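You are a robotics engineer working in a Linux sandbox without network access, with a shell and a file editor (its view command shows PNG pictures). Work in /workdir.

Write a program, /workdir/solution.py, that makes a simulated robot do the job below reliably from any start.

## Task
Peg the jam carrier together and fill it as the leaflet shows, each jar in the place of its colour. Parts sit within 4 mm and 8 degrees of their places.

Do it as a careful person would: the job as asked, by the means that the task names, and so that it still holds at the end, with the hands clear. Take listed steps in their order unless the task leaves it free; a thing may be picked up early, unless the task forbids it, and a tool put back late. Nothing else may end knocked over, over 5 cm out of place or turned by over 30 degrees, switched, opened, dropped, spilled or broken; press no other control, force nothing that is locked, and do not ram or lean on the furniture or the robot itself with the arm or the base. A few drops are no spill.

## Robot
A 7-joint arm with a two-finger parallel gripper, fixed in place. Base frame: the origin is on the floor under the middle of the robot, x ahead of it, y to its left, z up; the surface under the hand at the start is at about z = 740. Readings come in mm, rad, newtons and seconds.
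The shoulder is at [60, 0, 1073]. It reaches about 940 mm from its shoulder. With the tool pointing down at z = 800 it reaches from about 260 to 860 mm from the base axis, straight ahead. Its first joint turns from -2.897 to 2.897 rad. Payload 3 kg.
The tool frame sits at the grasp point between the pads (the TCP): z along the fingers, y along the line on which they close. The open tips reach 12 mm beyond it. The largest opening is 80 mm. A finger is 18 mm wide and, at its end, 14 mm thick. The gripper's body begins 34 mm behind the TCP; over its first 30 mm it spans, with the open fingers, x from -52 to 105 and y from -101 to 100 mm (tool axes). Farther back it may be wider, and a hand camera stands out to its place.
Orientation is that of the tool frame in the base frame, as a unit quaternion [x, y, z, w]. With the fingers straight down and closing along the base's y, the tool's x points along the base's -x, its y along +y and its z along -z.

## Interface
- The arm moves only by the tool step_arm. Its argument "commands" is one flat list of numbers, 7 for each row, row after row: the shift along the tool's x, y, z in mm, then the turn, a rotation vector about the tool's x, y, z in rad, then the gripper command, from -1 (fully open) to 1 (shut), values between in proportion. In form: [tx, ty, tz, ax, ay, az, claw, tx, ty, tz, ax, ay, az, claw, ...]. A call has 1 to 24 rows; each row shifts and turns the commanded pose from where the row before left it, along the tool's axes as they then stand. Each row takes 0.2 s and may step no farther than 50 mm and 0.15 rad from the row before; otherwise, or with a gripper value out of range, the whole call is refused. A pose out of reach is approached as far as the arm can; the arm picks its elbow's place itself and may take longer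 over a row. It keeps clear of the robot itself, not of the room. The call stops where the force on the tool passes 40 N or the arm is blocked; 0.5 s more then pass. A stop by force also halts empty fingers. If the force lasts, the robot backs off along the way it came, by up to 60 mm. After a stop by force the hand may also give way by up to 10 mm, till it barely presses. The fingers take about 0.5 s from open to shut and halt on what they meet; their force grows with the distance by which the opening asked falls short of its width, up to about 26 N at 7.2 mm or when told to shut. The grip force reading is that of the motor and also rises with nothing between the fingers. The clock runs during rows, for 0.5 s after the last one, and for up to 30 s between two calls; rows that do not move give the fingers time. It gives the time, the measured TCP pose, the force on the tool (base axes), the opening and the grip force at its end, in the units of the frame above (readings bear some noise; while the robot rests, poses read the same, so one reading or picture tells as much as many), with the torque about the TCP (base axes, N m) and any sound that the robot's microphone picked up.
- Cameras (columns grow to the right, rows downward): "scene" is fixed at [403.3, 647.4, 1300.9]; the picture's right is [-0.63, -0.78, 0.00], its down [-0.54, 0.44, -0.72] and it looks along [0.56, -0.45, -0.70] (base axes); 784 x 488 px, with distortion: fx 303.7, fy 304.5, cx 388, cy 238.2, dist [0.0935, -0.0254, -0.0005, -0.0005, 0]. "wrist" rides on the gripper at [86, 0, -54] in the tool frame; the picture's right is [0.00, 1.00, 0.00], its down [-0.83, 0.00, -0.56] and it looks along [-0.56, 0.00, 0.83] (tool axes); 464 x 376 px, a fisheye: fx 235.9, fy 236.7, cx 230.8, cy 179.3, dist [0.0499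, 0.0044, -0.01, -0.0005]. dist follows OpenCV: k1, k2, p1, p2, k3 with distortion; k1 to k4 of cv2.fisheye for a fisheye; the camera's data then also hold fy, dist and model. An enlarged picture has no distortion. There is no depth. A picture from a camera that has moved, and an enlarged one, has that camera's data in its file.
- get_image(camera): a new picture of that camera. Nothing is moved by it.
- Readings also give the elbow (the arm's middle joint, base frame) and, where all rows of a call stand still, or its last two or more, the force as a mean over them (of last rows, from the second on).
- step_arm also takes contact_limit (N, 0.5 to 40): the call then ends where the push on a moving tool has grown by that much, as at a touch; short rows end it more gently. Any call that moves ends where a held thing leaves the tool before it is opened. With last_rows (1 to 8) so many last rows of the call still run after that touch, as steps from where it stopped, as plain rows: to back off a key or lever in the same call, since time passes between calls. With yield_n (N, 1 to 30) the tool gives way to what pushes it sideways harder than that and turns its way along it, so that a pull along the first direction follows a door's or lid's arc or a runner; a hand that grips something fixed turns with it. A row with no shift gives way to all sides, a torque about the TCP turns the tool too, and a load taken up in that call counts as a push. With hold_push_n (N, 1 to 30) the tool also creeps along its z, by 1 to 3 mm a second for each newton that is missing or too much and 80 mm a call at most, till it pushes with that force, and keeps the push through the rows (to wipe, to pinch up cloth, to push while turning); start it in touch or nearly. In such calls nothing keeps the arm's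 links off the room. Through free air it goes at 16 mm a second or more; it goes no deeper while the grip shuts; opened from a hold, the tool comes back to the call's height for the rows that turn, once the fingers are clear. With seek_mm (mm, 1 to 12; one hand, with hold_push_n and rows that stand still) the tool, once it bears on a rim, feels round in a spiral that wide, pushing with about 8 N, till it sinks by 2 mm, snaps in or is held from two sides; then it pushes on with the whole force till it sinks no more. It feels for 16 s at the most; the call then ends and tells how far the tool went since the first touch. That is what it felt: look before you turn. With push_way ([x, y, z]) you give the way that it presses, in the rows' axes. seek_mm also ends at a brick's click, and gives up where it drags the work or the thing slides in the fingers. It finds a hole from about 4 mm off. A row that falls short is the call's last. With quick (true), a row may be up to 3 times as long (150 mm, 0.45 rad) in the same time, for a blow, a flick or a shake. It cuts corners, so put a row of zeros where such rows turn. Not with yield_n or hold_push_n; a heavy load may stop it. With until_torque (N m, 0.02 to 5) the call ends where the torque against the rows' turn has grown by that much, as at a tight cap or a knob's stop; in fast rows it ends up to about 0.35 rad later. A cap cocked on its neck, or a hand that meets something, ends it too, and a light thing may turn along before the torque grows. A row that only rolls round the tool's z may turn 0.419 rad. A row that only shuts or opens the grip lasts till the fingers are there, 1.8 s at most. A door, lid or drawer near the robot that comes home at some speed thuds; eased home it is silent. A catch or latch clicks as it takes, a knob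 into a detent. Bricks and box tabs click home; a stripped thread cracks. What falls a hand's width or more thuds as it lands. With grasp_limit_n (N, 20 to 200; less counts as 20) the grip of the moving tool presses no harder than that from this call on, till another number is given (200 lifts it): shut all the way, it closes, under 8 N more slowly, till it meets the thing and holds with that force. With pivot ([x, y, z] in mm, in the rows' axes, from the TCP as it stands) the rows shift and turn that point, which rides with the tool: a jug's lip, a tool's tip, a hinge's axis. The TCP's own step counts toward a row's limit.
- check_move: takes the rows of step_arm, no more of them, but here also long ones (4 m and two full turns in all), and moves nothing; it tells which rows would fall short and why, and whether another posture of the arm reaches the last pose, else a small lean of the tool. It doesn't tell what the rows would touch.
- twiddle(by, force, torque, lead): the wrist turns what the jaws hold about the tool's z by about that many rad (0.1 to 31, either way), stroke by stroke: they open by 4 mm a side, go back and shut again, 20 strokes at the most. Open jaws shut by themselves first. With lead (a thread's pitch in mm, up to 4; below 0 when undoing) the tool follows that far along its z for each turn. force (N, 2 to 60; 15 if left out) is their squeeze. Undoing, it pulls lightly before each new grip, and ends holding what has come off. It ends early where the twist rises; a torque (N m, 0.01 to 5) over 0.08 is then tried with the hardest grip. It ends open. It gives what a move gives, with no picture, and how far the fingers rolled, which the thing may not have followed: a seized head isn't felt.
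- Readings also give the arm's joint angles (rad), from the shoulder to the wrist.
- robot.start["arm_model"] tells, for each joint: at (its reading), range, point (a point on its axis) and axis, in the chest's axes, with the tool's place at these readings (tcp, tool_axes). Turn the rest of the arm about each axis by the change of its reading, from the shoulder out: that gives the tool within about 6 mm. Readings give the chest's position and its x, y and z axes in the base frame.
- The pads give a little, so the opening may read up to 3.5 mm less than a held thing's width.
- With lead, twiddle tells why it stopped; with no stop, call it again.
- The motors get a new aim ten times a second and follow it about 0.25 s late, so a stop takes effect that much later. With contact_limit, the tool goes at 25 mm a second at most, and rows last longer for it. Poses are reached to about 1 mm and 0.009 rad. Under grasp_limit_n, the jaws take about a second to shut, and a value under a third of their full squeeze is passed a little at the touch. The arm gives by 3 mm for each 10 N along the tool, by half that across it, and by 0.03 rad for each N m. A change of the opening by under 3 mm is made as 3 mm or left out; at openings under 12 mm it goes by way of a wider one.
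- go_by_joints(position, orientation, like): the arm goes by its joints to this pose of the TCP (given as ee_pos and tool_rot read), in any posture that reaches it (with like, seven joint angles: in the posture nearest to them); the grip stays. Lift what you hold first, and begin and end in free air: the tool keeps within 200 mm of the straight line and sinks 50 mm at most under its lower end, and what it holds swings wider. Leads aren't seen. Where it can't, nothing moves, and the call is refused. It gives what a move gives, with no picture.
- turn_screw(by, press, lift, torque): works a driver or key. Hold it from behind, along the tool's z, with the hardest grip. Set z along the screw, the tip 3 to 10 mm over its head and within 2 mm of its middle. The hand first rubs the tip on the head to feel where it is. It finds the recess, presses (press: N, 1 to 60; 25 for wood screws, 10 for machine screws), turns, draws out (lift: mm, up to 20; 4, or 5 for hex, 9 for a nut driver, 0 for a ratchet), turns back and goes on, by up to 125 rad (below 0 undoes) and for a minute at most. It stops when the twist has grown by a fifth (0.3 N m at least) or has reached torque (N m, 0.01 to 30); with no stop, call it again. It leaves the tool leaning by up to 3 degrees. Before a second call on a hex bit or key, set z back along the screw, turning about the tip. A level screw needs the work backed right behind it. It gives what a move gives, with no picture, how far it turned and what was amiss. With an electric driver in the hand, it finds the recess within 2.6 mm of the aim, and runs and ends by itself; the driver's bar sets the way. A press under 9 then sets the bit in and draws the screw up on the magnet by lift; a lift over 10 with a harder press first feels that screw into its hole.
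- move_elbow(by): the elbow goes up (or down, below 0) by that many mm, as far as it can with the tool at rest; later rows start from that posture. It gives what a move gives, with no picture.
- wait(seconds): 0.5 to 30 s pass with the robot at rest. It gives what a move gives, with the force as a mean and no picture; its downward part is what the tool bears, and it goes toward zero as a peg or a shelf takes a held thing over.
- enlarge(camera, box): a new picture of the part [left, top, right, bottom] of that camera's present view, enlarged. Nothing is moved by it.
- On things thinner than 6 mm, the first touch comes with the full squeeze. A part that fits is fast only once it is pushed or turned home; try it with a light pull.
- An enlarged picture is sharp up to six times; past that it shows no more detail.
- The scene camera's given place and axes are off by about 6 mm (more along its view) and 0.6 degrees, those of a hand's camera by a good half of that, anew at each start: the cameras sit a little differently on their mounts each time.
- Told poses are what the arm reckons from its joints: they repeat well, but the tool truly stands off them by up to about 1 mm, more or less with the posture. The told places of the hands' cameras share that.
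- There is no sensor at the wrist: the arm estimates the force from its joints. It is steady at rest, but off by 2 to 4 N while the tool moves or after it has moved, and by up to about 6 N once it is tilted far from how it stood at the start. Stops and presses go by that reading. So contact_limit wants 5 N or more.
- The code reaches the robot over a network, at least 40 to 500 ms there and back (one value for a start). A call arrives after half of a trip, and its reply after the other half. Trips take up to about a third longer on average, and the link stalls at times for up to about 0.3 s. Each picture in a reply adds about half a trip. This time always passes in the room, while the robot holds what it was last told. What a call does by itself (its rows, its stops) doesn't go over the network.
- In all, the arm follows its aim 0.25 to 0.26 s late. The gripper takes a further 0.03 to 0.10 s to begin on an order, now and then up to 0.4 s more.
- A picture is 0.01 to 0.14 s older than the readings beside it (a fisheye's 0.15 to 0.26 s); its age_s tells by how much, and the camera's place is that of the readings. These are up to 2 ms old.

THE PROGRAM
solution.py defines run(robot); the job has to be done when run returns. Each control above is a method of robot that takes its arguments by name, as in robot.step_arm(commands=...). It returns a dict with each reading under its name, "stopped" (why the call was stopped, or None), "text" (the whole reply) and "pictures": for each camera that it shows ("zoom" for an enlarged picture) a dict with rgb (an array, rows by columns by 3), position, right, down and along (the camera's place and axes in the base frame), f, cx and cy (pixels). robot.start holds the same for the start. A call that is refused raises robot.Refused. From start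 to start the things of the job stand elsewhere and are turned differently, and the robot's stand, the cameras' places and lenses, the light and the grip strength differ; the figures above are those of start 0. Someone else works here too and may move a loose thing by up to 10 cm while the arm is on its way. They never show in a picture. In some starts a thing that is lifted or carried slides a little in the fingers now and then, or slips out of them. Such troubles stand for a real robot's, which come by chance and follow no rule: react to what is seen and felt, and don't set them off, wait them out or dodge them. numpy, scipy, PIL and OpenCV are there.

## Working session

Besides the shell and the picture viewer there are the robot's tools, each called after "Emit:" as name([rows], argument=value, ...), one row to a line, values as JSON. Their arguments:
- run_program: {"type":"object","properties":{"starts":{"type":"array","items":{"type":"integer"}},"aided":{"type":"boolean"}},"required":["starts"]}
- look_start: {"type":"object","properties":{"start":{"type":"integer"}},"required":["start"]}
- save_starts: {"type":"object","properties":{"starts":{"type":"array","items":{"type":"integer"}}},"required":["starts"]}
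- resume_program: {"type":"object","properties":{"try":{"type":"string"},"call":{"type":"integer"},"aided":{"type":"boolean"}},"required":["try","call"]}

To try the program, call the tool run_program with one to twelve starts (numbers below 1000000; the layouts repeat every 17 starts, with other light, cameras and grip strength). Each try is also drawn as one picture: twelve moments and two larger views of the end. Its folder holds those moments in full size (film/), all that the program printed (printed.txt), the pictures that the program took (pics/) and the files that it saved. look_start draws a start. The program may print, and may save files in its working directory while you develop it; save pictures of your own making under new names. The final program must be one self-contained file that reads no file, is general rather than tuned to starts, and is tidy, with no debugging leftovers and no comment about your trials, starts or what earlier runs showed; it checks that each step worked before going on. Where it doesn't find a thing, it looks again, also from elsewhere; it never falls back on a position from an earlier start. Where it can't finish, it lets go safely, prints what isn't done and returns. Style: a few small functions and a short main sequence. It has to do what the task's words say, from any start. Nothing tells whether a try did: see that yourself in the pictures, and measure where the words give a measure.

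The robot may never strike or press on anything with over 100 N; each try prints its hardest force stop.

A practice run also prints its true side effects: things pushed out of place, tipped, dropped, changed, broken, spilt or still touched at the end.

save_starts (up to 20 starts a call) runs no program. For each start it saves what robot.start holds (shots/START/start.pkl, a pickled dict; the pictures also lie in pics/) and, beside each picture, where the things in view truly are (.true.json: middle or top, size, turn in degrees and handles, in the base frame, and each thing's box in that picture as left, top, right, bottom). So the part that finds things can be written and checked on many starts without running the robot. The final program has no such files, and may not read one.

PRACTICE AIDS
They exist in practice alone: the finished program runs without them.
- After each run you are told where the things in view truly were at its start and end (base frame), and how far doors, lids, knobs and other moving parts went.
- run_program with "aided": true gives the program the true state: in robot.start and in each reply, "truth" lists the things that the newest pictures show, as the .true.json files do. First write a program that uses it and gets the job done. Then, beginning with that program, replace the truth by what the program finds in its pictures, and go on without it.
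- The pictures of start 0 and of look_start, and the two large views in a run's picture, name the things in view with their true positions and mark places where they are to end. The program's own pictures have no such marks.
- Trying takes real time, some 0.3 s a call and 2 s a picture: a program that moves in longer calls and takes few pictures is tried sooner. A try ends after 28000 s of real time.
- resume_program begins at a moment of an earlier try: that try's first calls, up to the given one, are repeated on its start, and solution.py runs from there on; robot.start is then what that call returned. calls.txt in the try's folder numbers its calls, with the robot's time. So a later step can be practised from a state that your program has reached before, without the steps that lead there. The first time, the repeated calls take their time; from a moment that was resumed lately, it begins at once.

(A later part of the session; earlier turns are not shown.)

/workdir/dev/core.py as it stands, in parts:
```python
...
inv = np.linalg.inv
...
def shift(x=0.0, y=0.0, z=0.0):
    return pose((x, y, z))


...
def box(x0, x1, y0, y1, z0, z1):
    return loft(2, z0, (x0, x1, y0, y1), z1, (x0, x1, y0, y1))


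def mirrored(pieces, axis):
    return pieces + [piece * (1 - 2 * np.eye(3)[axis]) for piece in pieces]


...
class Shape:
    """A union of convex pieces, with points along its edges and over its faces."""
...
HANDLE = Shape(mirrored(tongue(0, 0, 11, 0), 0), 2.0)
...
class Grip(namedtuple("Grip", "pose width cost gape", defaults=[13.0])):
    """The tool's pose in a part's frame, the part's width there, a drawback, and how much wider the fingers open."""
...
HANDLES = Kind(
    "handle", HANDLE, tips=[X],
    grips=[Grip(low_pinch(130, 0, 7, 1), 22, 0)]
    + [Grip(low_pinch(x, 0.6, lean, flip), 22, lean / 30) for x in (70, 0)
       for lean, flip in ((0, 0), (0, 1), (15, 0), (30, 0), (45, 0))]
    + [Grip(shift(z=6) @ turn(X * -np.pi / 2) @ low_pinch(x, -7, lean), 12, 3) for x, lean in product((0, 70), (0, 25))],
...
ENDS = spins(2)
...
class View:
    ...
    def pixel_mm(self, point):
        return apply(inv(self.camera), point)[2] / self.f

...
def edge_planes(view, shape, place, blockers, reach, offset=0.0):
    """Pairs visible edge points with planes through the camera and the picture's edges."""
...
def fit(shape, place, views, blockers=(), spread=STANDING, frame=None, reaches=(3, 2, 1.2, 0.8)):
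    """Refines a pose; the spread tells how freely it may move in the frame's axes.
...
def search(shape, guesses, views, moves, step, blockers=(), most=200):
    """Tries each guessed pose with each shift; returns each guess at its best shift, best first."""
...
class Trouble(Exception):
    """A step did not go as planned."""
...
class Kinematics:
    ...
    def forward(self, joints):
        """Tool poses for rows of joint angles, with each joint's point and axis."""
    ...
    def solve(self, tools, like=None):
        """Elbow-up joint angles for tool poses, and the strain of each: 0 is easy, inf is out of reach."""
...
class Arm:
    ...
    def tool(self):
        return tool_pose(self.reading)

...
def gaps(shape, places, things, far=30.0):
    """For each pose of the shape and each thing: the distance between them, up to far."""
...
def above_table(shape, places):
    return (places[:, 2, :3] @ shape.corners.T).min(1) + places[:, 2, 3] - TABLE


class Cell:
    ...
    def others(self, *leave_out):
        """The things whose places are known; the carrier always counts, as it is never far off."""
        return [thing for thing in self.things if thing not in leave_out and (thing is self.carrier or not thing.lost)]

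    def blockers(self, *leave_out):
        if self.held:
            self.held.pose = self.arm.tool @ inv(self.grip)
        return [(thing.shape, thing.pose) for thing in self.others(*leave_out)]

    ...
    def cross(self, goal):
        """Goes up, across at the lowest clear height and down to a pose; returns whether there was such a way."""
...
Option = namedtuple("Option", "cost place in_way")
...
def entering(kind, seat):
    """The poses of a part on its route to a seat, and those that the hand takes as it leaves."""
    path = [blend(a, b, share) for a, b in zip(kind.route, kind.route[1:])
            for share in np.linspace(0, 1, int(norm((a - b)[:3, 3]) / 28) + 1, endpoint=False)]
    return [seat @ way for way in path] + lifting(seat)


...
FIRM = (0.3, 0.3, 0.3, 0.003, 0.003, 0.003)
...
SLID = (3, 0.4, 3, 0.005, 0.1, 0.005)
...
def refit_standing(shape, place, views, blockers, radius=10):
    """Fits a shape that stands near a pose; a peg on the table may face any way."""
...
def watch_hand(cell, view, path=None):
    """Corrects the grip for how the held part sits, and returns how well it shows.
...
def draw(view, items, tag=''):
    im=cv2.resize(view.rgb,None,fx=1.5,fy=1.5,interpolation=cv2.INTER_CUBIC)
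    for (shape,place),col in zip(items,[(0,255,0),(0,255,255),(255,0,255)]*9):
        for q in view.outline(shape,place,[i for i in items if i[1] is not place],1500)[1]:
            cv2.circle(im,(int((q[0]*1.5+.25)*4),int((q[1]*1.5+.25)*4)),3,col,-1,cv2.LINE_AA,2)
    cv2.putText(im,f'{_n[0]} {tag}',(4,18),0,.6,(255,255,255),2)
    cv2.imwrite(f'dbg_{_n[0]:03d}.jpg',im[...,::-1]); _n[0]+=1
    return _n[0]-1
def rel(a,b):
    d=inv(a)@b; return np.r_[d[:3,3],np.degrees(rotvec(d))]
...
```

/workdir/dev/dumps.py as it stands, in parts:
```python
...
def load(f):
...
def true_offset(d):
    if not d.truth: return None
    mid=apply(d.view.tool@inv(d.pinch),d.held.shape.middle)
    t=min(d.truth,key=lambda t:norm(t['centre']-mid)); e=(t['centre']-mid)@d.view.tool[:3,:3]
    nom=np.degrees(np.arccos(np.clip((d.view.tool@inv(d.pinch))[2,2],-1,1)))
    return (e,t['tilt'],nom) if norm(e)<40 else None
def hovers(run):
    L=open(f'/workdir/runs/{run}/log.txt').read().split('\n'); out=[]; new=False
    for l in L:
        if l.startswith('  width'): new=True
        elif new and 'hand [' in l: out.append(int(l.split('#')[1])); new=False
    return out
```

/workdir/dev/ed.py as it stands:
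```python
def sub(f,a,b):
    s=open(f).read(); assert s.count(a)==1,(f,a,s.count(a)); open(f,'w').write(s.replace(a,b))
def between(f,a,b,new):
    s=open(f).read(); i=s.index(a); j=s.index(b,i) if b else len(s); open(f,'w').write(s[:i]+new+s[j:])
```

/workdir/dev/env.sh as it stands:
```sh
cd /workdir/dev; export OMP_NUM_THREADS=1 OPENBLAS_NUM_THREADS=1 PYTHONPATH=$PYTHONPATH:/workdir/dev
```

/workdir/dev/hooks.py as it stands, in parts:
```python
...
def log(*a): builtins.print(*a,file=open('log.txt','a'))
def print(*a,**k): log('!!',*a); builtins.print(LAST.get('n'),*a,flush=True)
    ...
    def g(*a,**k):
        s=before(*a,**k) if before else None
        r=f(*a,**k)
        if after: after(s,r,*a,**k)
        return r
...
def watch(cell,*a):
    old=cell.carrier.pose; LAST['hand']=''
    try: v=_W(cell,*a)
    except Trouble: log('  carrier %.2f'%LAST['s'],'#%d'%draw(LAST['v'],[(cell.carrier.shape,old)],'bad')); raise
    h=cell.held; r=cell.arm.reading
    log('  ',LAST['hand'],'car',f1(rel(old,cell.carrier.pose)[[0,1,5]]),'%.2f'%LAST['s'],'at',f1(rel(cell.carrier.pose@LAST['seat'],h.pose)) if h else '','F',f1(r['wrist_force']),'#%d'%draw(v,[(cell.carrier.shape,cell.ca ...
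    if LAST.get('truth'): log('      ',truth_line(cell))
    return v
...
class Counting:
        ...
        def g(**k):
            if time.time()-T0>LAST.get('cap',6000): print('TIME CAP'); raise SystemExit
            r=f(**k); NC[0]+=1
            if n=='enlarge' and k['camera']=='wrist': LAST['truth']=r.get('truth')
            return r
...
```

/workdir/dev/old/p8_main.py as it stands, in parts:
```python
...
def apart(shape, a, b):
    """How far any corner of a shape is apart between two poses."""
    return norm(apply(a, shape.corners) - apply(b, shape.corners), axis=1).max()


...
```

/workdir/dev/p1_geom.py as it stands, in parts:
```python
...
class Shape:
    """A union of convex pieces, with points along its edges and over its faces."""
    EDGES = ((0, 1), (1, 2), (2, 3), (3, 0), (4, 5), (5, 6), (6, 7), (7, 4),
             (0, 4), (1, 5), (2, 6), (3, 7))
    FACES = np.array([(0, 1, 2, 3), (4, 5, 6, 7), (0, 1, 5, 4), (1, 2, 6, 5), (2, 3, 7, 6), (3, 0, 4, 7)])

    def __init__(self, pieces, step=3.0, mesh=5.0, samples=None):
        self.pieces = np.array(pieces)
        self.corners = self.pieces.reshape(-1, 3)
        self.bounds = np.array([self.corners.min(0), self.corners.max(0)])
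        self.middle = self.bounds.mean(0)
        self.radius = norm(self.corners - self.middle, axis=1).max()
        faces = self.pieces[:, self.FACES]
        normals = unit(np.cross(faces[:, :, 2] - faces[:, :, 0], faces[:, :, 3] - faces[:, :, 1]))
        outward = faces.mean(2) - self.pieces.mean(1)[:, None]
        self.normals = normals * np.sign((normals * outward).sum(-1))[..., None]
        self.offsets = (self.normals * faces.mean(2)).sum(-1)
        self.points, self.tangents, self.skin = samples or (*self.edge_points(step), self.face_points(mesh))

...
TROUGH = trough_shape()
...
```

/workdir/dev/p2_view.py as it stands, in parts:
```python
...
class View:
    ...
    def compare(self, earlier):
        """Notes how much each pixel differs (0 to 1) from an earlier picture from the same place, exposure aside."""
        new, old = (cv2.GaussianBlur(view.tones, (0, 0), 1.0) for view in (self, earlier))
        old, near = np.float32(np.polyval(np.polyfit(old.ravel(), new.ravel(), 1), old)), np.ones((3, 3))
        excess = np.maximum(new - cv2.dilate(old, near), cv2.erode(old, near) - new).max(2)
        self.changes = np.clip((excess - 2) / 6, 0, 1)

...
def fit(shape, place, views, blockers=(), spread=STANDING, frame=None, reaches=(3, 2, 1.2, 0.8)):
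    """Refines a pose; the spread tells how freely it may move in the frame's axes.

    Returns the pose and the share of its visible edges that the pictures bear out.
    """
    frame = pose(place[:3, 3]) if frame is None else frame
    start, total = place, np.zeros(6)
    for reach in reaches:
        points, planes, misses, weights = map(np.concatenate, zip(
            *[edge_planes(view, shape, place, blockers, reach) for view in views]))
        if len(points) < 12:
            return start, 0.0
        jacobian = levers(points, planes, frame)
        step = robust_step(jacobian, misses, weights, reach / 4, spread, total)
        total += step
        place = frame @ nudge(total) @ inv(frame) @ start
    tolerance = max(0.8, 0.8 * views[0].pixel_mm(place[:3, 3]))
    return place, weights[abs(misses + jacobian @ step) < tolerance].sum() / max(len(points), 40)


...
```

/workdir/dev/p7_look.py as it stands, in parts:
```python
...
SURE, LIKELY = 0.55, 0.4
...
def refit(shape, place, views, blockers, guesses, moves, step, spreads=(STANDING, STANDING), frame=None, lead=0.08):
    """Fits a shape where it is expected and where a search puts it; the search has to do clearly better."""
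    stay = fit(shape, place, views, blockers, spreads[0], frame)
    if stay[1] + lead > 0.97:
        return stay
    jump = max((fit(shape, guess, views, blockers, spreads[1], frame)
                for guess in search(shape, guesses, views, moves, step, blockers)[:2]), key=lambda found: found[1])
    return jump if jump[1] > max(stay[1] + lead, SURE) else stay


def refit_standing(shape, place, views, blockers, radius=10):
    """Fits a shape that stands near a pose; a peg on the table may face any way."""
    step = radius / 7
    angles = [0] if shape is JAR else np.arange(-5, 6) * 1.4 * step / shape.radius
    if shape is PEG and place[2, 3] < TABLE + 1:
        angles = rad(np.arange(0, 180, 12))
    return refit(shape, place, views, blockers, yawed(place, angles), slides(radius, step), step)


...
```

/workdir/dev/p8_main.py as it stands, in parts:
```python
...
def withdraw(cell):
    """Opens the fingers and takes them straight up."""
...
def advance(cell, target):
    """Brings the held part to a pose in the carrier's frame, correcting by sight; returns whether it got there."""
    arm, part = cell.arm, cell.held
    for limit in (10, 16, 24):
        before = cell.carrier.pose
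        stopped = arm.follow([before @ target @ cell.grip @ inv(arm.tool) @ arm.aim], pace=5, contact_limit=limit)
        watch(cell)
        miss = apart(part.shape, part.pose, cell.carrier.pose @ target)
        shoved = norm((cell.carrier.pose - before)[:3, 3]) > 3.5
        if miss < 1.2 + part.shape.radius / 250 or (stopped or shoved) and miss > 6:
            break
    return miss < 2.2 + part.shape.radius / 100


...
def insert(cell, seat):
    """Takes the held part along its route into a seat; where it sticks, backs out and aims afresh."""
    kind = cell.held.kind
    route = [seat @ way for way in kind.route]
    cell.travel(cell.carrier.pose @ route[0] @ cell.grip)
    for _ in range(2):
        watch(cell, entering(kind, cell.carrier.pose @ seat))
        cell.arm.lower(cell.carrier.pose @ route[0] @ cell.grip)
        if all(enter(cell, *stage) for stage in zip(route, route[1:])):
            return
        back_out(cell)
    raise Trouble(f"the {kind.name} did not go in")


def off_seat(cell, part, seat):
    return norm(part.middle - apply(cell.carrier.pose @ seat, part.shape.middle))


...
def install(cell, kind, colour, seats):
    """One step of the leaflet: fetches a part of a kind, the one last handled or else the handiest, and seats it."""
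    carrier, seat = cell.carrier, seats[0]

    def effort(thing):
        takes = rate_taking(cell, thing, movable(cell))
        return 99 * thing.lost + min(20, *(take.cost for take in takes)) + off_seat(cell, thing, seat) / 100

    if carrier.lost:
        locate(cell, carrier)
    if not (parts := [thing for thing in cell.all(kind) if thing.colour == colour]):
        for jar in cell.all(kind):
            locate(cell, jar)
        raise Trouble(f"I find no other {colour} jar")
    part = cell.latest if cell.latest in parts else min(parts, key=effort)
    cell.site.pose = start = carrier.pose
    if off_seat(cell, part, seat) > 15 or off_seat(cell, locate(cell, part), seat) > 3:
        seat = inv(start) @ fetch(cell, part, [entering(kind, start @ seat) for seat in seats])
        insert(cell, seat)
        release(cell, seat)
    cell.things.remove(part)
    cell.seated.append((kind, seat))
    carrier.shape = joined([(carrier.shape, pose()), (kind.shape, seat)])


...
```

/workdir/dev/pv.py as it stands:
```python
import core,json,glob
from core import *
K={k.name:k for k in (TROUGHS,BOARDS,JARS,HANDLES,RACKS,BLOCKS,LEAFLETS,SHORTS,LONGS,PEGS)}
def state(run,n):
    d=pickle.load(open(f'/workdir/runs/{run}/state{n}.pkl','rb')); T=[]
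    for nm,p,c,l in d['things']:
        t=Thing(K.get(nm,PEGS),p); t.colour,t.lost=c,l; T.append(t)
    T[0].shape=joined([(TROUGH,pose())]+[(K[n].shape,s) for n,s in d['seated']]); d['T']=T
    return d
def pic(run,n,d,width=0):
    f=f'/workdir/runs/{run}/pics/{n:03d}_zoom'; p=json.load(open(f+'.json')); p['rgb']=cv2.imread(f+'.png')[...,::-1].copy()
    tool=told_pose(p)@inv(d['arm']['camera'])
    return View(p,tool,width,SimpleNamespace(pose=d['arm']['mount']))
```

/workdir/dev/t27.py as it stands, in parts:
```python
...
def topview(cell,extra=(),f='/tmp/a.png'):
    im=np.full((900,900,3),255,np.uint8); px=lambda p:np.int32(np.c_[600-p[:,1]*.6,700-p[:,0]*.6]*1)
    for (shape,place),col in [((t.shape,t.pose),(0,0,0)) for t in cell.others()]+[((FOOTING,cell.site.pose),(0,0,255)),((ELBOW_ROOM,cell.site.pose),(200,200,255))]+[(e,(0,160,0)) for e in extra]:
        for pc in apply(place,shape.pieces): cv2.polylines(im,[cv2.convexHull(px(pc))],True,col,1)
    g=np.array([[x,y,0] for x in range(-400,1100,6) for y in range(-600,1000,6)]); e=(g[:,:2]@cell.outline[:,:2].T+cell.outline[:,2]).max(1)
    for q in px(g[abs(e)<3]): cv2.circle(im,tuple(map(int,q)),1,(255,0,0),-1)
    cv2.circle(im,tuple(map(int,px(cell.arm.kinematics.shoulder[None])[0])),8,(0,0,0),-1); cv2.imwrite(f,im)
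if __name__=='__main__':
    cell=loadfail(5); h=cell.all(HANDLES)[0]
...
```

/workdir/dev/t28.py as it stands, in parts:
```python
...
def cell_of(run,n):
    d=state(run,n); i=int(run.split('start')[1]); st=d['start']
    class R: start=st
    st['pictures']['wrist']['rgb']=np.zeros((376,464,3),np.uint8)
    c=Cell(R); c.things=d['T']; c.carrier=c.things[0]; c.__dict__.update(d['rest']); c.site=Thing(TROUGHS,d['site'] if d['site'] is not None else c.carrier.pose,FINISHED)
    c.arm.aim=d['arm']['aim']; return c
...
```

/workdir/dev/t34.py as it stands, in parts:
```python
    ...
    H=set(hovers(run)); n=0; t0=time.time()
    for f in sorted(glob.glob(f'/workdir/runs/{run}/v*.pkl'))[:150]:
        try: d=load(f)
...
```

```bash
cd /workdir/runs/028_start25; sed -n 58,80p calls.txt | cut -c1-330; ls film | head -20
```

```text
58 178.0 s wait
59 178.2 s enlarge
60 178.6 s enlarge
61 179.9 s step_arm
62 186.0 s go_by_joints
63 188.4 s step_arm
64 189.6 s wait
65 189.9 s enlarge
66 193.2 s step_arm
67 194.4 s step_arm
68 195.9 s step_arm
69 197.3 s step_arm
70 198.9 s step_arm
71 201.3 s go_by_joints
72 203.8 s go_by_joints
73 206.2 s step_arm
74 207.4 s wait
75 207.7 s enlarge
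76 211.7 s step_arm
77 213.1 s step_arm
78 214.1 s step_arm
79 215.7 s step_arm
80 216.8 s step_arm
00_0s.png
01_50s.png
02_143s.png
03_212s.png
04_296s.png
05_413s.png
06_648s.png
07_890s.png
08_1158s.png
09_1355s.png
10_1585s.png
11_1774s.png
```

```bash
cd /workdir/dev; . ./env.sh; cat > t37.py <<'E'
from t28 import *
import dumps
run='028_start25'; c=cell_of(run,0); d=dumps.load(f'/workdir/runs/{run}/v005.pkl')
c.things=d.things; c.carrier=c.things[0]; h=d.held; a=c.arm
st=state(run,1); start=[t for t in state(run,0)['T'] if t.kind is HANDLES][0].pose
end=d.view.tool
for spin in ENDS:
    here=shift(z=60)@start@spin@d.grip
    j0,s=a.kinematics.solve([here]); print(np.round(j0,2),s)
    if s[0]==np.inf: continue
    a.aim=here; a.reading=dict(a.reading,**{'joint angles':j0[0],'grip_width':21}); c.held=h; c.grip=d.grip
    def swing(goal,joints):
        J=np.linspace(a.kinematics.solve([a.aim],j0[0])[0][0],joints,30); T=a.kinematics.forward(J)[0]; pl=T@inv(d.grip); th=c.others(h)
        print('swing',np.round(J[0],2),np.round(J[-1],2),np.round(T[[0,-1],:3,3])); g=gaps(HANDLE,pl,th,60.)
        print([(t.kind.name,round(x)) for t,x in zip(th,g.min(0)) if x<60], above_table(HANDLE,pl).min())
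        topview(c,[(HANDLE,p) for p in pl[::2]],'/tmp/a.png')
    a.swing=swing; a.go=lambda *p,**k:(setattr(a,'aim',p[-1]),print('go',p[-1][:3,3])); a.lower=a.go
    print(c.cross(end))
E
python3 t37.py
```

```text
[[0.3 0.2 0.  2.6 0.8 0.7 0.5]] [0.1]
go [398.1 167.5 876.1]
swing [ 0.3  0.  -0.   2.6  0.7  0.8  0.7] [ 0.9  1.1 -0.   0.8 -0.3  1.6 -0.6] [[398. 167. 876.]
 [530. 532. 876.]]
[('trough', 28), ('leaflet', 45), ('jar', 59)] 104.9136153979174
go [530.1 532.5 836.2]
True
[[ 0.6  0.1  0.   2.7 -1.2  0.6 -0.6]] [0.1]
go [398.1 167.5 856.1]
swing [ 0.6  0.   0.   2.7 -1.   0.6 -0.7] [ 0.9  1.1 -0.   0.9 -0.3  1.6 -0.6] [[398. 167. 856.]
 [530. 532. 856.]]
[('trough', 33), ('leaflet', 41), ('jar', 48), ('peg', 48), ('peg', 48), ('peg', 52), ('peg', 39)] 99.79879200114374
go [530.1 532.5 836.2]
True
```

View /tmp/a.png

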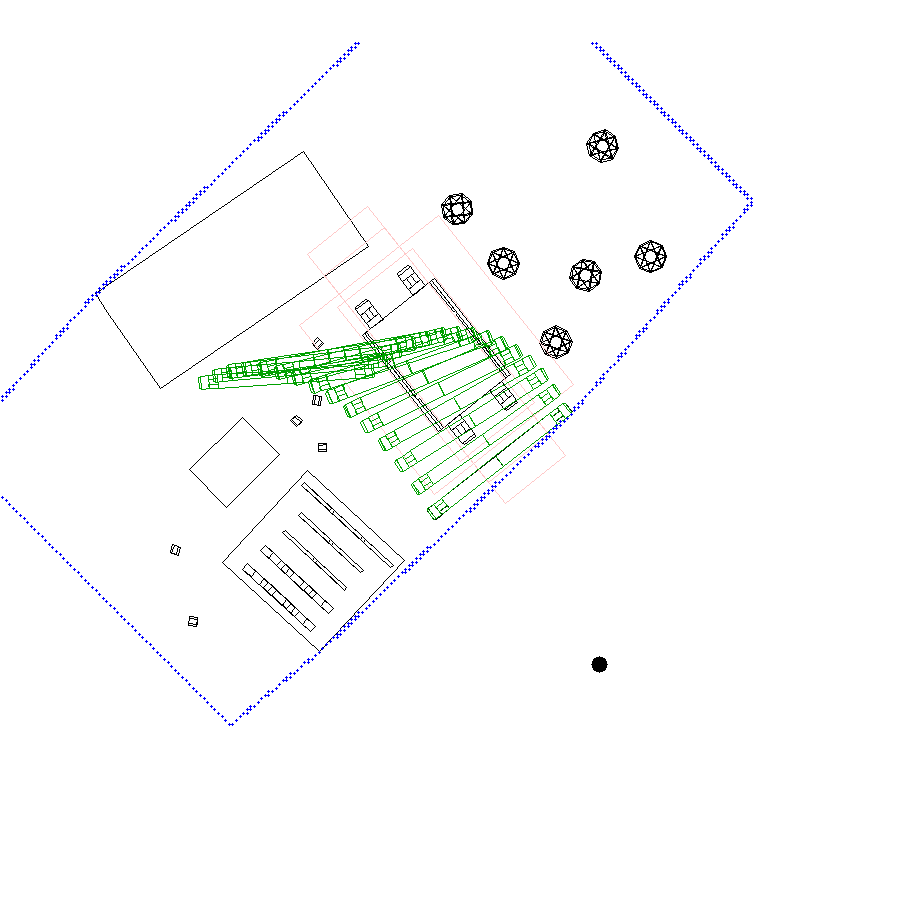

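```bash
cd /workdir/dev; . ./env.sh; cat > t38.py <<'E'
from dumps import *
import collections
def shares(shape,place,views,blockers,reach=0.8):
    points,planes,misses,weights=map(np.concatenate,zip(*[edge_planes(v,shape,place,blockers,reach) for v in views]))
    if len(points)<12: return np.zeros(4),np.zeros(4)
    tol=max(0.8,0.8*views[0].pixel_mm(place[:3,3])); borne=weights*(abs(misses)<tol)
    s=(planes@place[:3,:3])**2; overall=borne.sum()/max(len(points),40)
    return np.r_[overall,(borne@s+1.0*overall)/(s.sum(0)+1.0)],np.r_[len(points),s.sum(0)]
if __name__=='__main__':
    R=collections.defaultdict(list)
    for run in sys.argv[1:]:
        H=set(hovers(run))
        for f in sorted(glob.glob(f'/workdir/runs/{run}/v*.pkl')):
            d=load(f)
            if not d.held or d.width<2: continue
            k=int(f[-7:-4]); sh=d.held.shape; bl=d.blockers(d.held)
            p,s=fit(sh,d.view.tool@inv(d.grip),[d.view],bl,FIRM,d.view.tool)
            a,n=shares(sh,p,[d.view],bl)
            R[d.held.kind.name,k in H].append((*a,*n))
            if k%3==0:
                c=d.things[0]; d.held.pose=p; bl=d.blockers(c); p,s=refit_standing(c.shape,c.pose,[d.view],bl); a,n=shares(c.shape,p,[d.view],bl); R['carrier',False].append((*a,*n))
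    np.set_printoptions(precision=2)
    for k,v in sorted(R.items()):
        v=np.array(v); print(k,len(v),'overall',np.percentile(v[:,0],[0,5,50]),'weakest',np.percentile(v[:,1:4].min(1),[0,5,20,50]),'counts',np.round(np.median(v[:,4:],0)))
E
time python3 t38.py 028_start1[789] 028_start17 028_start18 028_start19 028_start21 028_start23 028_start24 028_start25 028_start26 2>&1 | tail -20 || true
```

```text
Traceback (most recent call last):
  File "/workdir/dev/t38.py", line 12, in <module>
    H=set(hovers(run))
          ~~~~~~^^^^^
  File "/workdir/dev/dumps.py", line 23, in hovers
    L=open(f'/workdir/runs/{run}/log.txt').read().split('\n'); out=[]; new=False
      ~~~~^^^^^^^^^^^^^^^^^^^^^^^^^^^^^^^^
FileNotFoundError: [Errno 2] No such file or directory: '/workdir/runs/028_start1[789]/log.txt'
real	0m0.826s
user	0m0.614s
sys	0m0.178s
```

```bash
cd /workdir/dev; . ./env.sh; time python3 t38.py 028_start17 028_start18 028_start19 028_start21 028_start23 028_start24 028_start25 028_start26 2>&1 | tail -20
```

```text
('carrier', False) 254 overall [0.   0.7  0.82] weakest [0.   0.59 0.69 0.76] counts [482. 157. 218. 115.]
('end board', False) 56 overall [0.51 0.85 0.93] weakest [0.36 0.74 0.83 0.9 ] counts [253.  75. 125.  51.]
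('end board', True) 17 overall [0.62 0.8  0.94] weakest [0.37 0.61 0.78 0.9 ] counts [280.  91. 134.  53.]
('handle', False) 70 overall [0.8  0.88 0.94] weakest [0.75 0.79 0.87 0.92] counts [197.  14. 137.  47.]
('handle', True) 11 overall [0.6  0.65 0.92] weakest [0.1  0.14 0.86 0.91] counts [200.  13. 140.  45.]
('jar', False) 125 overall [0.35 0.76 0.88] weakest [0.34 0.5  0.73 0.86] counts [185.  47.  77.  69.]
('jar', True) 57 overall [0.39 0.53 0.84] weakest [0.12 0.34 0.58 0.78] counts [240.  51. 114.  74.]
('long divider', False) 55 overall [0.77 0.98 1.  ] weakest [0.75 0.98 1.   1.  ] counts [70. 70.  0.  0.]
('long divider', True) 8 overall [0.83 0.84 0.95] weakest [0.83 0.84 0.85 0.95] counts [73. 72.  0.  0.]
('peg', False) 205 overall [0.44 0.54 0.88] weakest [0.17 0.53 0.69 0.82] counts [93. 10. 57. 16.]
('peg', True) 60 overall [0.48 0.67 0.9 ] weakest [0.15 0.39 0.59 0.77] counts [136.  38.  81.  31.]
('short divider', False) 70 overall [0.51 0.83 0.95] weakest [0.26 0.42 0.6  0.67] counts [82. 72.  4.  5.]
('short divider', True) 17 overall [0.74 0.8  0.9 ] weakest [0.4  0.42 0.55 0.66] counts [83. 74.  4.  5.]
('trough', True) 5 overall [0.91 0.91 0.92] weakest [0.83 0.84 0.85 0.87] counts [203.   9. 101.  92.]
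real	3m31.410s
user	3m11.468s
sys	0m18.295s
```

```bash
cd /workdir/dev; . ./env.sh; cat > t39.py <<'E'
from dumps import *
from t38 import shares
run,k=sys.argv[1],int(sys.argv[2])
d=load(f'/workdir/runs/{run}/v{k:03d}.pkl'); print(true_offset(d),rel(d.grip,d.pinch))
sh=d.held.shape; bl=d.blockers(d.held); tool=d.view.tool
import os; os.chdir('/tmp'); ims=[]
for g in (d.pinch,d.grip):
  for sp in (FIRM,SLID):
    p,s=fit(sh,tool@inv(g),[d.view],bl,sp,tool); print(rel(inv(p)@tool,d.pinch),s,shares(sh,p,[d.view],bl))
    if sp is FIRM: ims.append(cv2.imread('dbg_%03d.jpg'%draw(d.view,[(sh,p)])))
c=SimpleNamespace(held=d.held,grip=d.pinch,pinch=Grip(d.pinch,d.width,0),holds=lambda:True,blockers=d.blockers,others=lambda *a:[])
core.rate=lambda *a:[Option(0,None,[])]
s=watch_hand(c,d.view,[1]); print(rel(c.grip,d.pinch),s); ims.append(cv2.imread('dbg_%03d.jpg'%draw(d.view,[(sh,tool@inv(c.grip))])))
cv2.imwrite('/tmp/a.jpg',np.hstack(ims))
E
python3 t39.py 028_start17 61; python3 t39.py 028_start17 62
```

```text
(array([-1.4,  0.5, -0.6]), 0, np.float64(0.0)) [0. 0. 0. 0. 0. 0.]
[ 0.   0.6  0.   0.  -0.   0.1] 0.4281231 (array([0.5, 0.5, 0.7, 0.8]), array([80. , 70.5,  4.2,  5.3]))
[-0.1  1.   0.1  0.1 -0.8  0.4] 0.9817494 (array([1., 1., 1., 1.]), array([81. , 71.6,  4.3,  5.1]))
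[ 0.   0.6  0.   0.  -0.   0.1] 0.4281231 (array([0.5, 0.5, 0.7, 0.8]), array([80. , 70.5,  4.2,  5.3]))
[-0.1  1.   0.1  0.1 -0.8  0.4] 0.9817494 (array([1., 1., 1., 1.]), array([81. , 71.6,  4.3,  5.1]))
[-25.    0.3   6.1   0.   13.8   0.1] 0.7095648
(array([ 0.5, -0.2, -1.5]), 1, np.float64(0.19285983540275844)) [ 0.  0. -0. -0. -0. -0.]
[ 0.  0. -0. -0.  0.  0.] 0.9786507 (array([1., 1., 1., 1.]), array([78. , 68.6,  4.3,  5. ]))
[ 1.   0.  -0.7 -0.   0.6  0.1] 0.9791177 (array([1., 1., 1., 1.]), array([79. , 69.6,  4.2,  5.1]))
[ 0.  0. -0. -0.  0.  0.] 0.9786507 (array([1., 1., 1., 1.]), array([78. , 68.6,  4.3,  5. ]))
[ 1.   0.  -0.7 -0.   0.6  0.1] 0.9791177 (array([1., 1., 1., 1.]), array([79. , 69.6,  4.2,  5.1]))
[ 0.  0. -0. -0.  0.  0.] 0.9786507
```

View /tmp/a.jpg

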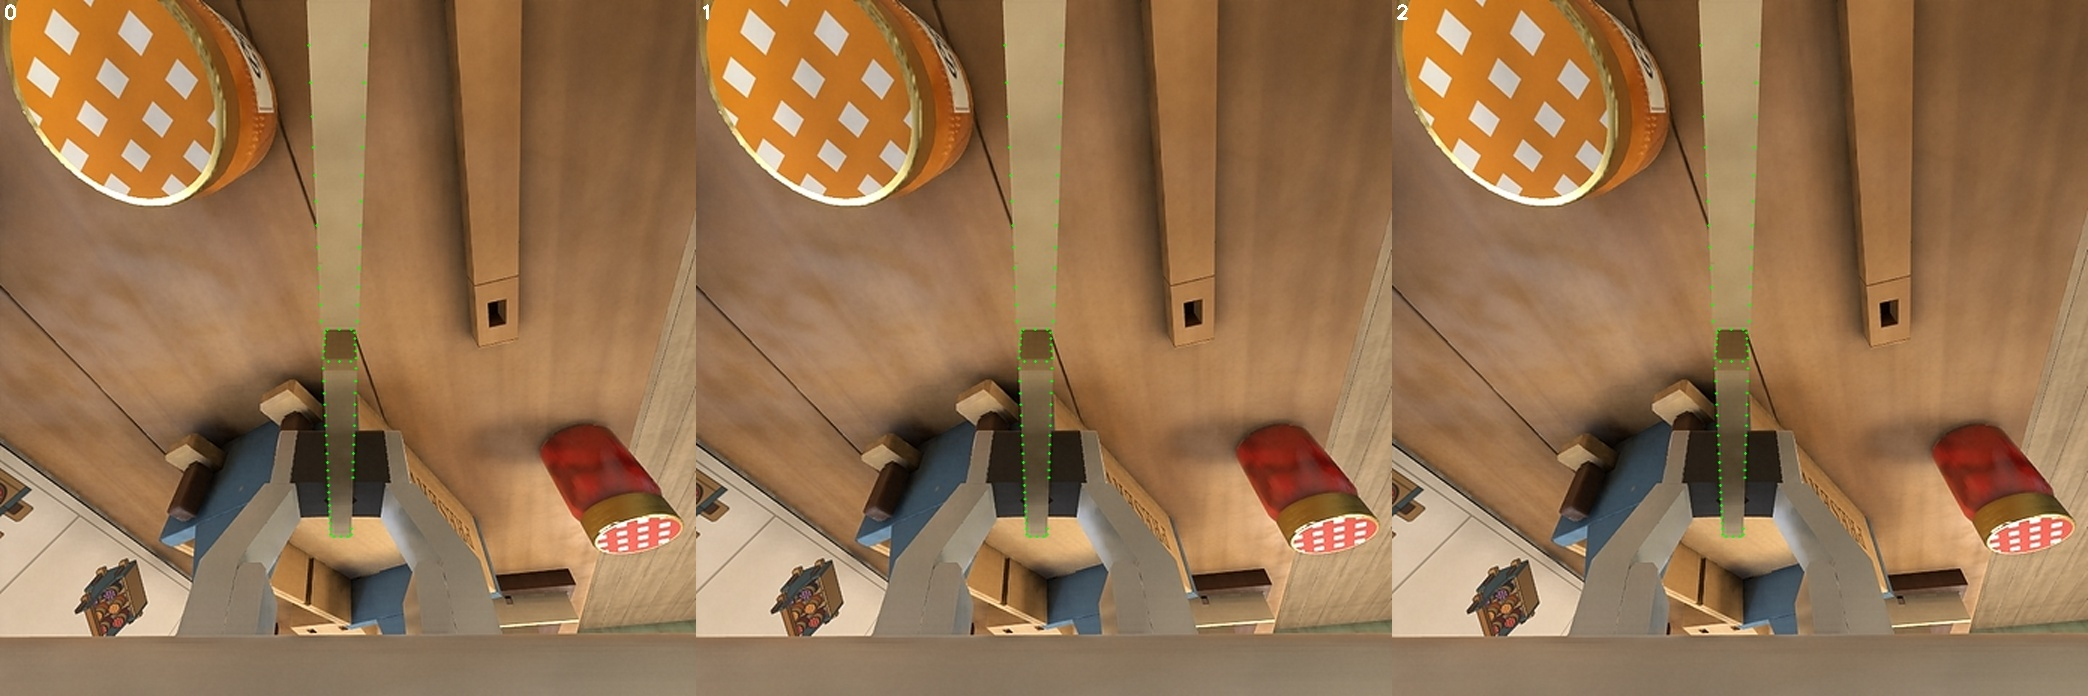

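```bash
cd /workdir/runs; python3 - <<'E'
import re,glob,numpy as np,collections
R=collections.defaultdict(list)
for f in sorted(glob.glob('02[48]_start*/log.txt')):
    kind=None; tot=np.zeros(2); path=0; n=0; mx=0
    for l in list(open(f))+['PICK end']:
        if l.startswith('PICK'):
            if kind and n: R[kind].append((round(np.hypot(*tot)),round(path),round(mx),n,f[:11]))
            kind=l[5:10]; tot=np.zeros(2); path=0; n=0; mx=0
        m=re.search(r'hand .* car \[([^\]]*)\]',l)
        if m:
            v=np.array([float(x) for x in m.group(1).split()][:2]); n+=1
            if n>1: tot+=v; d=np.hypot(*v); path+=d*(d>3.5); mx=max(mx,d)
for k,v in R.items(): print(k,len(v),sorted(v,key=lambda e:-e[1])[:6], 'max watches',sorted(e[3] for e in v)[-4:])
E
```

```text
end b 36 [(31, 27, 16, 11, '028_start28'), (21, 17, 10, 9, '028_start22'), (5, 4, 4, 6, '024_start1/'), (1, 0, 1, 5, '024_start1/'), (1, 0, 1, 4, '024_start11'), (1, 0, 1, 4, '024_start11')] max watches [8, 9, 9, 11]
peg   95 [(1, 0, 1, 5, '024_start1/'), (2, 0, 1, 5, '024_start1/'), (0, 0, 0, 6, '024_start11'), (2, 0, 1, 6, '024_start11'), (0, 0, 0, 5, '024_start11'), (1, 0, 0, 5, '024_start11')] max watches [8, 9, 9, 12]
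short 33 [(5, 0, 2, 7, '024_start11'), (2, 0, 1, 4, '024_start11'), (0, 0, 0, 5, '024_start2/'), (1, 0, 1, 4, '024_start2/'), (0, 0, 1, 4, '024_start4/'), (3, 0, 1, 6, '024_start4/')] max watches [7, 7, 9, 11]
long  17 [(204, 204, 22, 21, '028_start28'), (198, 199, 28, 18, '028_start28'), (2, 0, 1, 8, '024_start11'), (0, 0, 0, 8, '024_start2/'), (1, 0, 0, 7, '024_start4/'), (8, 0, 2, 13, '024_start5/')] max watches [11, 13, 18, 21]
jar r 28 [(0, 0, 0, 3, '024_start11'), (1, 0, 1, 3, '024_start11'), (1, 0, 1, 4, '024_start2/'), (1, 0, 1, 4, '024_start2/'), (0, 0, 1, 3, '024_start5/'), (0, 0, 0, 3, '024_start5/')] max watches [4, 5, 6, 6]
jar p 28 [(1, 0, 1, 3, '024_start11'), (1, 0, 1, 4, '024_start11'), (1, 0, 1, 3, '024_start2/'), (1, 0, 0, 3, '024_start2/'), (1, 0, 0, 3, '024_start5/'), (1, 0, 1, 4, '024_start5/')] max watches [4, 4, 5, 5]
jar o 28 [(1, 0, 1, 3, '024_start11'), (0, 0, 0, 3, '024_start11'), (0, 0, 0, 3, '024_start2/'), (1, 0, 1, 3, '024_start2/'), (1, 0, 0, 4, '024_start5/'), (1, 0, 0, 3, '024_start5/')] max watches [4, 4, 5, 5]
handl 13 [(12, 12, 6, 10, '024_start8/'), (1, 5, 5, 11, '028_start24'), (7, 4, 4, 9, '028_start17'), (3, 4, 4, 12, '028_start21'), (4, 4, 4, 10, '028_start23'), (3, 0, 3, 10, '024_start11')] max watches [10, 11, 11, 12]
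```

```bash
cd /workdir/runs; awk '/== STEP 1 /{p=1} /== STEP 2/{p=0} p' 028_start28/log.txt | cut -c1-190 | sed 's/the force on the tool changed by as much as was asked; the commanded pos//'; awk '/== STEP 2 /{p=1} /== STEP 3/{p=0} p' 028_start22/log.txt | cut -c1-190| sed 's/the force on the tool changed by as much as was asked; the commanded pos//' | head -30
```

```text
== STEP 1 end board call 54 real 316 clock 133
  look end board  [-0.4 0.6 0.0 0.0 -0.0 -0.0] 0.89 #4
PICK end board  grip 0 cost 0.0 at [205.5 550.2] call 57
  hover 0.82 [0.1 -0.4 0.0] #5 
  width 41.9
   hand [-0.5 -0.1 -0.3 -0.0 -0.3 -0.0] 0.79 car [-0.3 -0.3 -0.0] 0.72 at [49.8 0.0 176.1 -0.1 -0.3 0.3] F [0.3 1.5 -0.5] #6
       TRUE car [-0.5 -0.6 -0.0] t0 end[156.6 0.3 257.0] y0 t0
   hand [-0.8 -0.1 -0.5 -0.1 -0.4 -0.1] 0.84 car [1.1 -0.2 0.0] 0.74 at [45.6 0.3 0.6 -0.0 0.2 -0.1] F [-1.0 -1.6 0.9] #7
       TRUE car [-1.6 -0.4 -0.1] t0 end[154.3 0.4 81.0] y0 t0
   hand [-0.8 -0.1 -0.6 -0.1 -0.4 -0.2] 0.83 car [0.1 -0.2 -0.0] 0.81 at [46.5 0.1 0.7 0.0 0.3 0.0] F [-2.3 -1.2 1.3] #8
       TRUE car [-1.7 -0.2 -0.0] t0 end[155.2 -0.0 81.0] y0 t1
   hand [-3.2 -0.2 -0.7 -0.1 -2.8 -0.2] 0.89 car [-0.3 0.1 -0.0] 0.75 at [40.4 0.1 0.7 0.2 -2.8 -0.1] F [-1.0 -1.9 4.5] #9
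       TRUE car [-1.4 -0.3 -0.0] t0 end[143.5 0.0 81.0] y0 t3
   hand [-3.3 -0.3 -0.6 -0.0 -3.0 -0.2] 0.78 car [-0.2 -0.4 0.0] 0.74 at [31.7 0.8 0.4 0.1 -0.3 -0.2] F [-0.3 -3.2 2.7] #10
       TRUE car [-1.2 0.1 -0.0] t0 end[138.2 0.9 81.0] y0 t1
   hand [-3.4 -0.1 -0.5 -0.1 -3.2 -0.2] 0.77 car [-0.0 0.1 0.0] 0.75 at [30.7 -0.1 0.2 0.1 -0.1 0.2] F [1.8 -3.1 1.7] #11
       TRUE car [-1.2 0.1 -0.1] t0 end[137.7 -0.1 81.0] y0 t1
   hand [-2.9 -0.6 -1.0 -0.0 -8.5 -0.2] 0.86 car [-15.6 -0.5 0.0] 0.71 at [28.1 0.6 0.9 0.0 -5.0 0.0] F [-1.1 -3.9 2.7] #12
       TRUE car [-0.9 0.4 -0.1] t0 end[127.4 0.2 81.0] y0 t6
   hand [-2.7 -0.4 -1.1 -0.1 -13.4 -0.2] 0.85 car [-11.6 0.6 -0.3] 0.68 at [27.2 0.4 0.4 0.1 -5.2 -0.1] F [1.7 -4.1 5.4] #13
       TRUE car [-1.8 0.4 0.2] t0 end[127.8 -0.5 81.0] y0 t6
   hand [-2.9 -0.3 -1.4 -0.1 -13.5 -0.2] 0.78 car [-2.9 1.6 0.4] 0.79 at [3.4 0.7 0.1 0.1 -0.0 -0.3] F [-0.6 -1.9 -2.1] #14
       TRUE car [-1.4 0.3 -0.2] t0 end[111.3 0.4 82.0] y0 t0
   hand [-3.0 -0.4 -1.6 -0.1 -13.5 -0.2] 0.81 car [-1.0 0.8 0.2] 0.81 at [1.6 0.6 0.1 -0.1 -0.2 -0.4] F [1.1 -1.5 -1.0] #15
       TRUE car [-1.3 -0.0 -0.4] t0 end[108.2 0.8 82.0] y0 t1
   hand [-3.0 -0.4 -1.7 -0.1 -13.5 -0.2] 0.84 car [-0.2 0.7 0.2] 0.79 at [1.1 0.8 -0.0 0.0 -0.2 -0.1] F [0.8 -1.5 -0.4] #16
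       TRUE car [-0.5 0.1 0.4] t0 end[107.4 1.0 81.0] y0 t1
    car [0.0 0.2 0.0] 0.79 at  F [0.7 -1.1 -1.4] #17
       TRUE car [-0.6 -0.1 0.4] t0 end[108.2 0.3 81.0] y0 t0
  seated [1.4 0.1 -0.0] 0.78 #18
== STEP 2 end board call 197 real 649 clock 363
  look end board  [0.3 0.0 -0.0 0.0 0.0 -0.2] 0.95 #29
PICK end board  grip 0 cost 0.0 at [238.5 494.7] call 201
  hover 0.93 [1.0 0.4 0.1] #30 
  width 42.1
   hand [0.0 0.3 0.1 -0.1 0.0 0.0] 0.97 car [-0.2 -1.1 -0.0] 0.84 at [47.7 -0.6 176.2 0.2 0.1 -0.0] F [1.6 -1.2 0.0] #31
       TRUE car [-1.4 1.0 0.7] t0 end[-154.5 -0.0 257.0] y0 t0 end[109.8 0.7 81.0] y0 t0
   hand [-0.2 0.3 -0.1 -0.0 0.0 0.1] 0.95 car [-0.7 -0.1 -0.0] 0.93 at [47.8 0.5 0.0 0.1 0.1 -0.0] F [-1.0 -0.8 3.4] #32
       TRUE car [-0.8 1.1 0.7] t0 end[-155.1 -0.8 81.0] y0 t0 end[109.8 0.7 81.0] y0 t0
   hand [-0.3 0.4 -0.1 -0.0 -0.0 0.1] 0.94 car [0.3 0.2 -0.0] 0.92 at [29.6 0.1 0.2 0.1 0.1 -0.0] F [-0.8 -0.6 0.2] #33
       TRUE car [-1.0 0.9 0.7] t0 end[-136.7 -1.1 81.0] y0 t0 end[109.8 0.8 81.0] y0 t0
   hand [-0.3 0.4 -0.2 -0.0 0.0 0.1] 0.95 car [0.2 -0.2 -0.1] 0.85 at [1.3 -0.2 0.1 0.1 -0.3 0.2] F [0.5 0.2 0.5] #34
       TRUE car [-1.3 1.1 -0.2] t0 end[-107.7 -0.1 81.0] y0 t1 end[109.8 1.0 81.0] y0 t0
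   hand [-0.3 0.3 -0.0 -0.0 0.1 0.1] 0.94 car [0.8 0.3 0.0] 0.87 at [0.8 -0.1 0.6 -0.2 0.1 -0.3] F [-1.1 -0.2 0.7] #35
       TRUE car [-0.6 1.0 -0.2] t0 end[-108.4 -0.8 81.0] y0 t0 end[108.4 0.8 81.0] y0 t0
    car [0.2 0.0 0.0] 0.92 at  F [0.8 -0.8 0.2] #36
       TRUE car [-0.8 0.9 -0.2] t0 end[-108.4 -0.8 81.0] y0 t0 end[108.4 0.8 81.0] y0 t0
  seated [1.5 0.3 -0.0] 0.94 #37
```

```bash
cd /workdir/dev; . ./env.sh; cat > t40.py <<'E'
from dumps import *
from t38 import shares
D=[]
for run in ['028_start17','028_start18','028_start19','028_start21','028_start23','028_start24']:
    for f in sorted(glob.glob(f'/workdir/runs/{run}/v*.pkl')):
        d=pickle.load(open(f,'rb'))
        if d['held'] is not None and d['things'][d['held']][0]=='short divider': D.append(load(f))
np.set_printoptions(precision=2)
for h in (3.5,3.9,4.3,4.7,5.1):
    sh=Shape(mirrored([box(-3, 3, h, 70.4, 18, 36)], 1) + [box(-3, 3, -70.4, 70.4, 0, 18)], 2.0); R=[]
    for d in D:
        bl=d.blockers(d.held); p,s=fit(sh,d.view.tool@inv(d.grip),[d.view],bl,SLID,d.view.tool); R.append(shares(sh,p,[d.view],bl)[0])
    print(h,np.mean(R,0),np.percentile(np.array(R)[:,2],[5,20,50]))
E
python3 t40.py
```

```text
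3.5 [0.95 0.95 0.9  0.92] [0.67 0.84 0.95]
3.9 [0.93 0.95 0.79 0.85] [0.62 0.66 0.75]
4.3 [0.94 0.95 0.9  0.91] [0.68 0.79 0.96]
4.7 [0.94 0.95 0.88 0.9 ] [0.6  0.78 0.96]
5.1 [0.9  0.93 0.63 0.78] [0.41 0.58 0.62]
```

```bash
cd /workdir/dev; . ./env.sh; mkdir -p old/v028; cp p[1-8]_*.py hooks.py old/v028/; cat > /tmp/e.py <<'E'
from ed import *
sub('p1_geom.py','''        self.middle = self.bounds.mean(0)
''','''        self.middle, size = self.bounds.mean(0), np.ptp(self.bounds, axis=0)
        self.lengthwise = 1.0 * (size > 3.8 * np.median(size))
''')
sub('p1_geom.py','''    """A union of convex pieces, with points along its edges and over its faces."""''','''    """A union of convex pieces, with points along its edges and over its faces; a slender one knows its long axis."""''')
sub('p2_view.py','''    Returns the pose and the share of its visible edges that the pictures bear out.
''','''    Returns the pose and the share of its visible edges that the pictures bear out;
    on a slender shape, the edges that fix it lengthwise count as much as all the others.
''')
sub('p2_view.py','''    tolerance = max(0.8, 0.8 * views[0].pixel_mm(place[:3, 3]))
    return place, weights[abs(misses + jacobian @ step) < tolerance].sum() / max(len(points), 40)
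''','''    borne = weights * (abs(misses + jacobian @ step) < max(0.8, 0.8 * views[0].pixel_mm(place[:3, 3])))
    share, across = borne.sum() / max(len(points), 40), (planes @ place[:3, :3] @ shape.lengthwise) ** 2
    return place, min(share, (share + (borne @ across + 2 * share) / (across.sum() + 2)) / 2)
''')
sub('p2_view.py','''        old, near = np.float32(np.polyval(np.polyfit(old.ravel(), new.ravel(), 1), old)), np.ones((3, 3))
''','''        exposure = np.polyfit(np.float64(old.ravel()), np.float64(new.ravel()), 1)
        old, near = np.float32(np.polyval(exposure, old)), np.ones((3, 3))
''')
between('p7_look.py','''    """Fits a shape where it is expected and where''','''def refit_standing''','''    """Fits a shape where it is expected and where a search puts it; the farther off, the better it has to do."""
    def merit(found):
        return found[1] - apart(shape, place, found[0]) / 300

    stay = fit(shape, place, views, blockers, spreads[0], frame)
    if stay[1] + lead > 0.97:
        return stay
    starts = search(shape, guesses, views, moves, step, blockers)[:2] + [place] * (spreads[0] is not spreads[1])
    jump = max((fit(shape, start, views, blockers, spreads[1], frame) for start in starts), key=merit)
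    return jump if jump[1] > SURE and merit(jump) > merit(stay) + lead else stay


''')
sub('p8_main.py','''        watch(cell)
        miss = apart''','''        watch(cell)
        if apart(TROUGH, cell.site.pose, cell.carrier.pose) > 50:
            withdraw(cell)
            raise Trouble(f"the carrier gives way to the {part.kind.name}")
        miss = apart''')
sub('p8_main.py','''        watch(cell, entering(kind, cell.carrier.pose @ seat))
''','''        watch(cell, entering(kind, cell.carrier.pose @ seat))
        cell.site.pose = cell.carrier.pose
''')
sub('p8_main.py','off_seat(cell, part, seat) > 15 or','off_seat(cell, part, seat) > 45 or')
E
cat ed.py; python3 /tmp/e.py; sed -n '/^def refit(/,/^def refit_standing/p' p7_look.py; sh build.sh
(python3 t34.py 028_start17 028_start18 028_start19 028_start21 028_start22 028_start23 024_start2 024_start4 024_start5 024_start6 > /tmp/o1 2>&1 &  python3 t34.py 028_start24 028_start25 028_start26 028_start28 026_start3 026_start7 026_start10 026_start13 026_start14 027_start20 > /tmp/o2 2>&1; wait); cat /tmp/o1 /tmp/o2
```

```text
def sub(f,a,b):
    s=open(f).read(); assert s.count(a)==1,(f,a,s.count(a)); open(f,'w').write(s.replace(a,b))
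def between(f,a,b,new):
    s=open(f).read(); i=s.index(a); j=s.index(b,i) if b else len(s); open(f,'w').write(s[:i]+new+s[j:])
def refit(shape, place, views, blockers, guesses, moves, step, spreads=(STANDING, STANDING), frame=None, lead=0.08):
    """Fits a shape where it is expected and where a search puts it; the farther off, the better it has to do."""
    def merit(found):
        return found[1] - apart(shape, place, found[0]) / 300

    stay = fit(shape, place, views, blockers, spreads[0], frame)
    if stay[1] + lead > 0.97:
        return stay
    starts = search(shape, guesses, views, moves, step, blockers)[:2] + [place] * (spreads[0] is not spreads[1])
    jump = max((fit(shape, start, views, blockers, spreads[1], frame) for start in starts), key=merit)
    return jump if jump[1] > SURE and merit(jump) > merit(stay) + lead else stay


def refit_standing(shape, place, views, blockers, radius=10):
start17 61 short - 0.43>0.98 z174 moved 2.6 err 1.6->1.9
028_start17 86 3s
start18 26 jar H 0.49>0.80 z80 moved 8.4 err 8.4->1.0
start18 77 short - 0.63>0.94 z63 moved 6.0 err 1.6->2.9
start18 140 jar H 0.54>0.83 z123 moved 3.2 err 3.0->0.8
028_start18 87 4s
028_start19 97 3s
start21 122 jar H 0.68>0.89 z124 moved 7.5 
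028_start21 104 4s
start22 18 end b H 0.24>0.97 z176 moved 20.5 err 20.6->2.0
start22 20 end b - 0.53>0.94 z0 moved 6.7 err 1.6->2.3
start22 22 end b - 0.35>0.95 z0 moved 15.3 err 4.9->2.9
start22 23 end b - 0.38>0.95 z-1 moved 14.8 err 5.7->1.8
028_start22 45 4s
start23 64 short H 0.82>0.93 z174 moved 4.0 err 0.9->2.5
start23 114 jar - 0.34>0.76 z63 moved 4.7 
028_start23 96 5s
start2 106 short H 0.79>0.91 z174 moved 4.8 err 1.0->1.6
start2 109 short - 0.69>0.98 z47 moved 2.8 err 0.5->2.6
024_start2 102 5s
start4 97 jar - 0.48>0.87 z123 moved 15.2 err 13.6->1.9
024_start4 52 3s
start5 154 jar - 0.41>0.78 z124 moved 7.2 err 7.2->0.5
024_start5 98 4s
start6 67 short H 0.63>0.78 z174 moved 3.4 err 1.7->0.9
start6 144 handl H 0.52>0.83 z80 moved 23.1 err 11.3->0.9
024_start6 76 8s
028_start24 88 3s
start25 38 end b - 0.51>0.96 z0 moved 9.8 err 4.5->1.1
start25 39 end b - 0.58>0.95 z0 moved 7.2 err 2.8->1.4
028_start25 111 6s
start26 29 peg H 0.61>0.84 z79 moved 2.5 err 1.0->1.3
start26 68 short - 0.75>0.97 z47 moved 2.9 err 0.9->2.5
start26 96 jar H 0.49>0.81 z124 moved 7.3 err 5.9->1.4
start26 135 jar H 0.38>0.92 z124 moved 5.1 err 4.9->0.3
start26 142 handl H 0.52>0.95 z176 moved 22.4 err 10.9->0.5
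start26 153 peg H 0.47>0.93 z80 moved 4.4 err 13.3->16.8
028_start26 87 5s
start28 9 end b - 0.31>0.89 z0 moved 8.9 err 3.1->2.4
start28 12 end b - 0.38>0.86 z0 moved 13.6 err 3.6->2.5
start28 13 end b - 0.40>0.85 z0 moved 13.0 err 4.0->1.9
start28 41 peg H 0.21>0.93 z80 moved 21.1 err 20.1->1.4
start28 67 peg H 0.44>0.73 z92 moved 5.0 err 2.6->2.8
028_start28 101 9s
start3 2 jar H 0.42>0.94 z80 moved 3.0 err 3.3->0.5
start3 28 end b H 0.33>0.91 z175 moved 21.2 err 20.7->1.0
start3 30 end b - 0.55>0.92 z0 moved 5.0 err 3.5->1.3
start3 31 end b - 0.28>0.87 z0 moved 17.1 err 9.0->1.3
start3 32 end b - 0.27>0.91 z0 moved 16.0 err 8.5->0.8
start3 33 end b - 0.29>0.90 z0 moved 15.5 err 8.6->0.8
start3 34 end b - 0.29>0.89 z2 moved 16.5 err 9.2->1.5
start3 35 end b - 0.52>0.92 z0 moved 5.2 err 3.4->0.7
start3 36 end b - 0.49>0.93 z0 moved 5.4 err 3.1->0.5
start3 42 end b - 0.42>0.91 z0 moved 6.7 err 4.1->1.3
start3 43 end b - 0.27>0.89 z0 moved 17.2 err 9.5->1.1
start3 44 end b - 0.28>0.88 z0 moved 15.5 err 8.8->1.0
026_start3 26 8s
start7 132 short H 0.62>0.78 z174 moved 7.8 err 2.3->0.6
start7 163 long  - 0.46>0.93 z173 moved 2.6 err 0.8->1.4
start7 164 long  H 0.49>0.60 z80 moved 7.2 err 24.4->23.9
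026_start7 104 7s
026_start10 16 1s
026_start13 33 1s
026_start14 4 0s
start20 31 end b H 0.27>0.88 z176 moved 16.1 err 16.0->1.6
027_start20 18 2s
```

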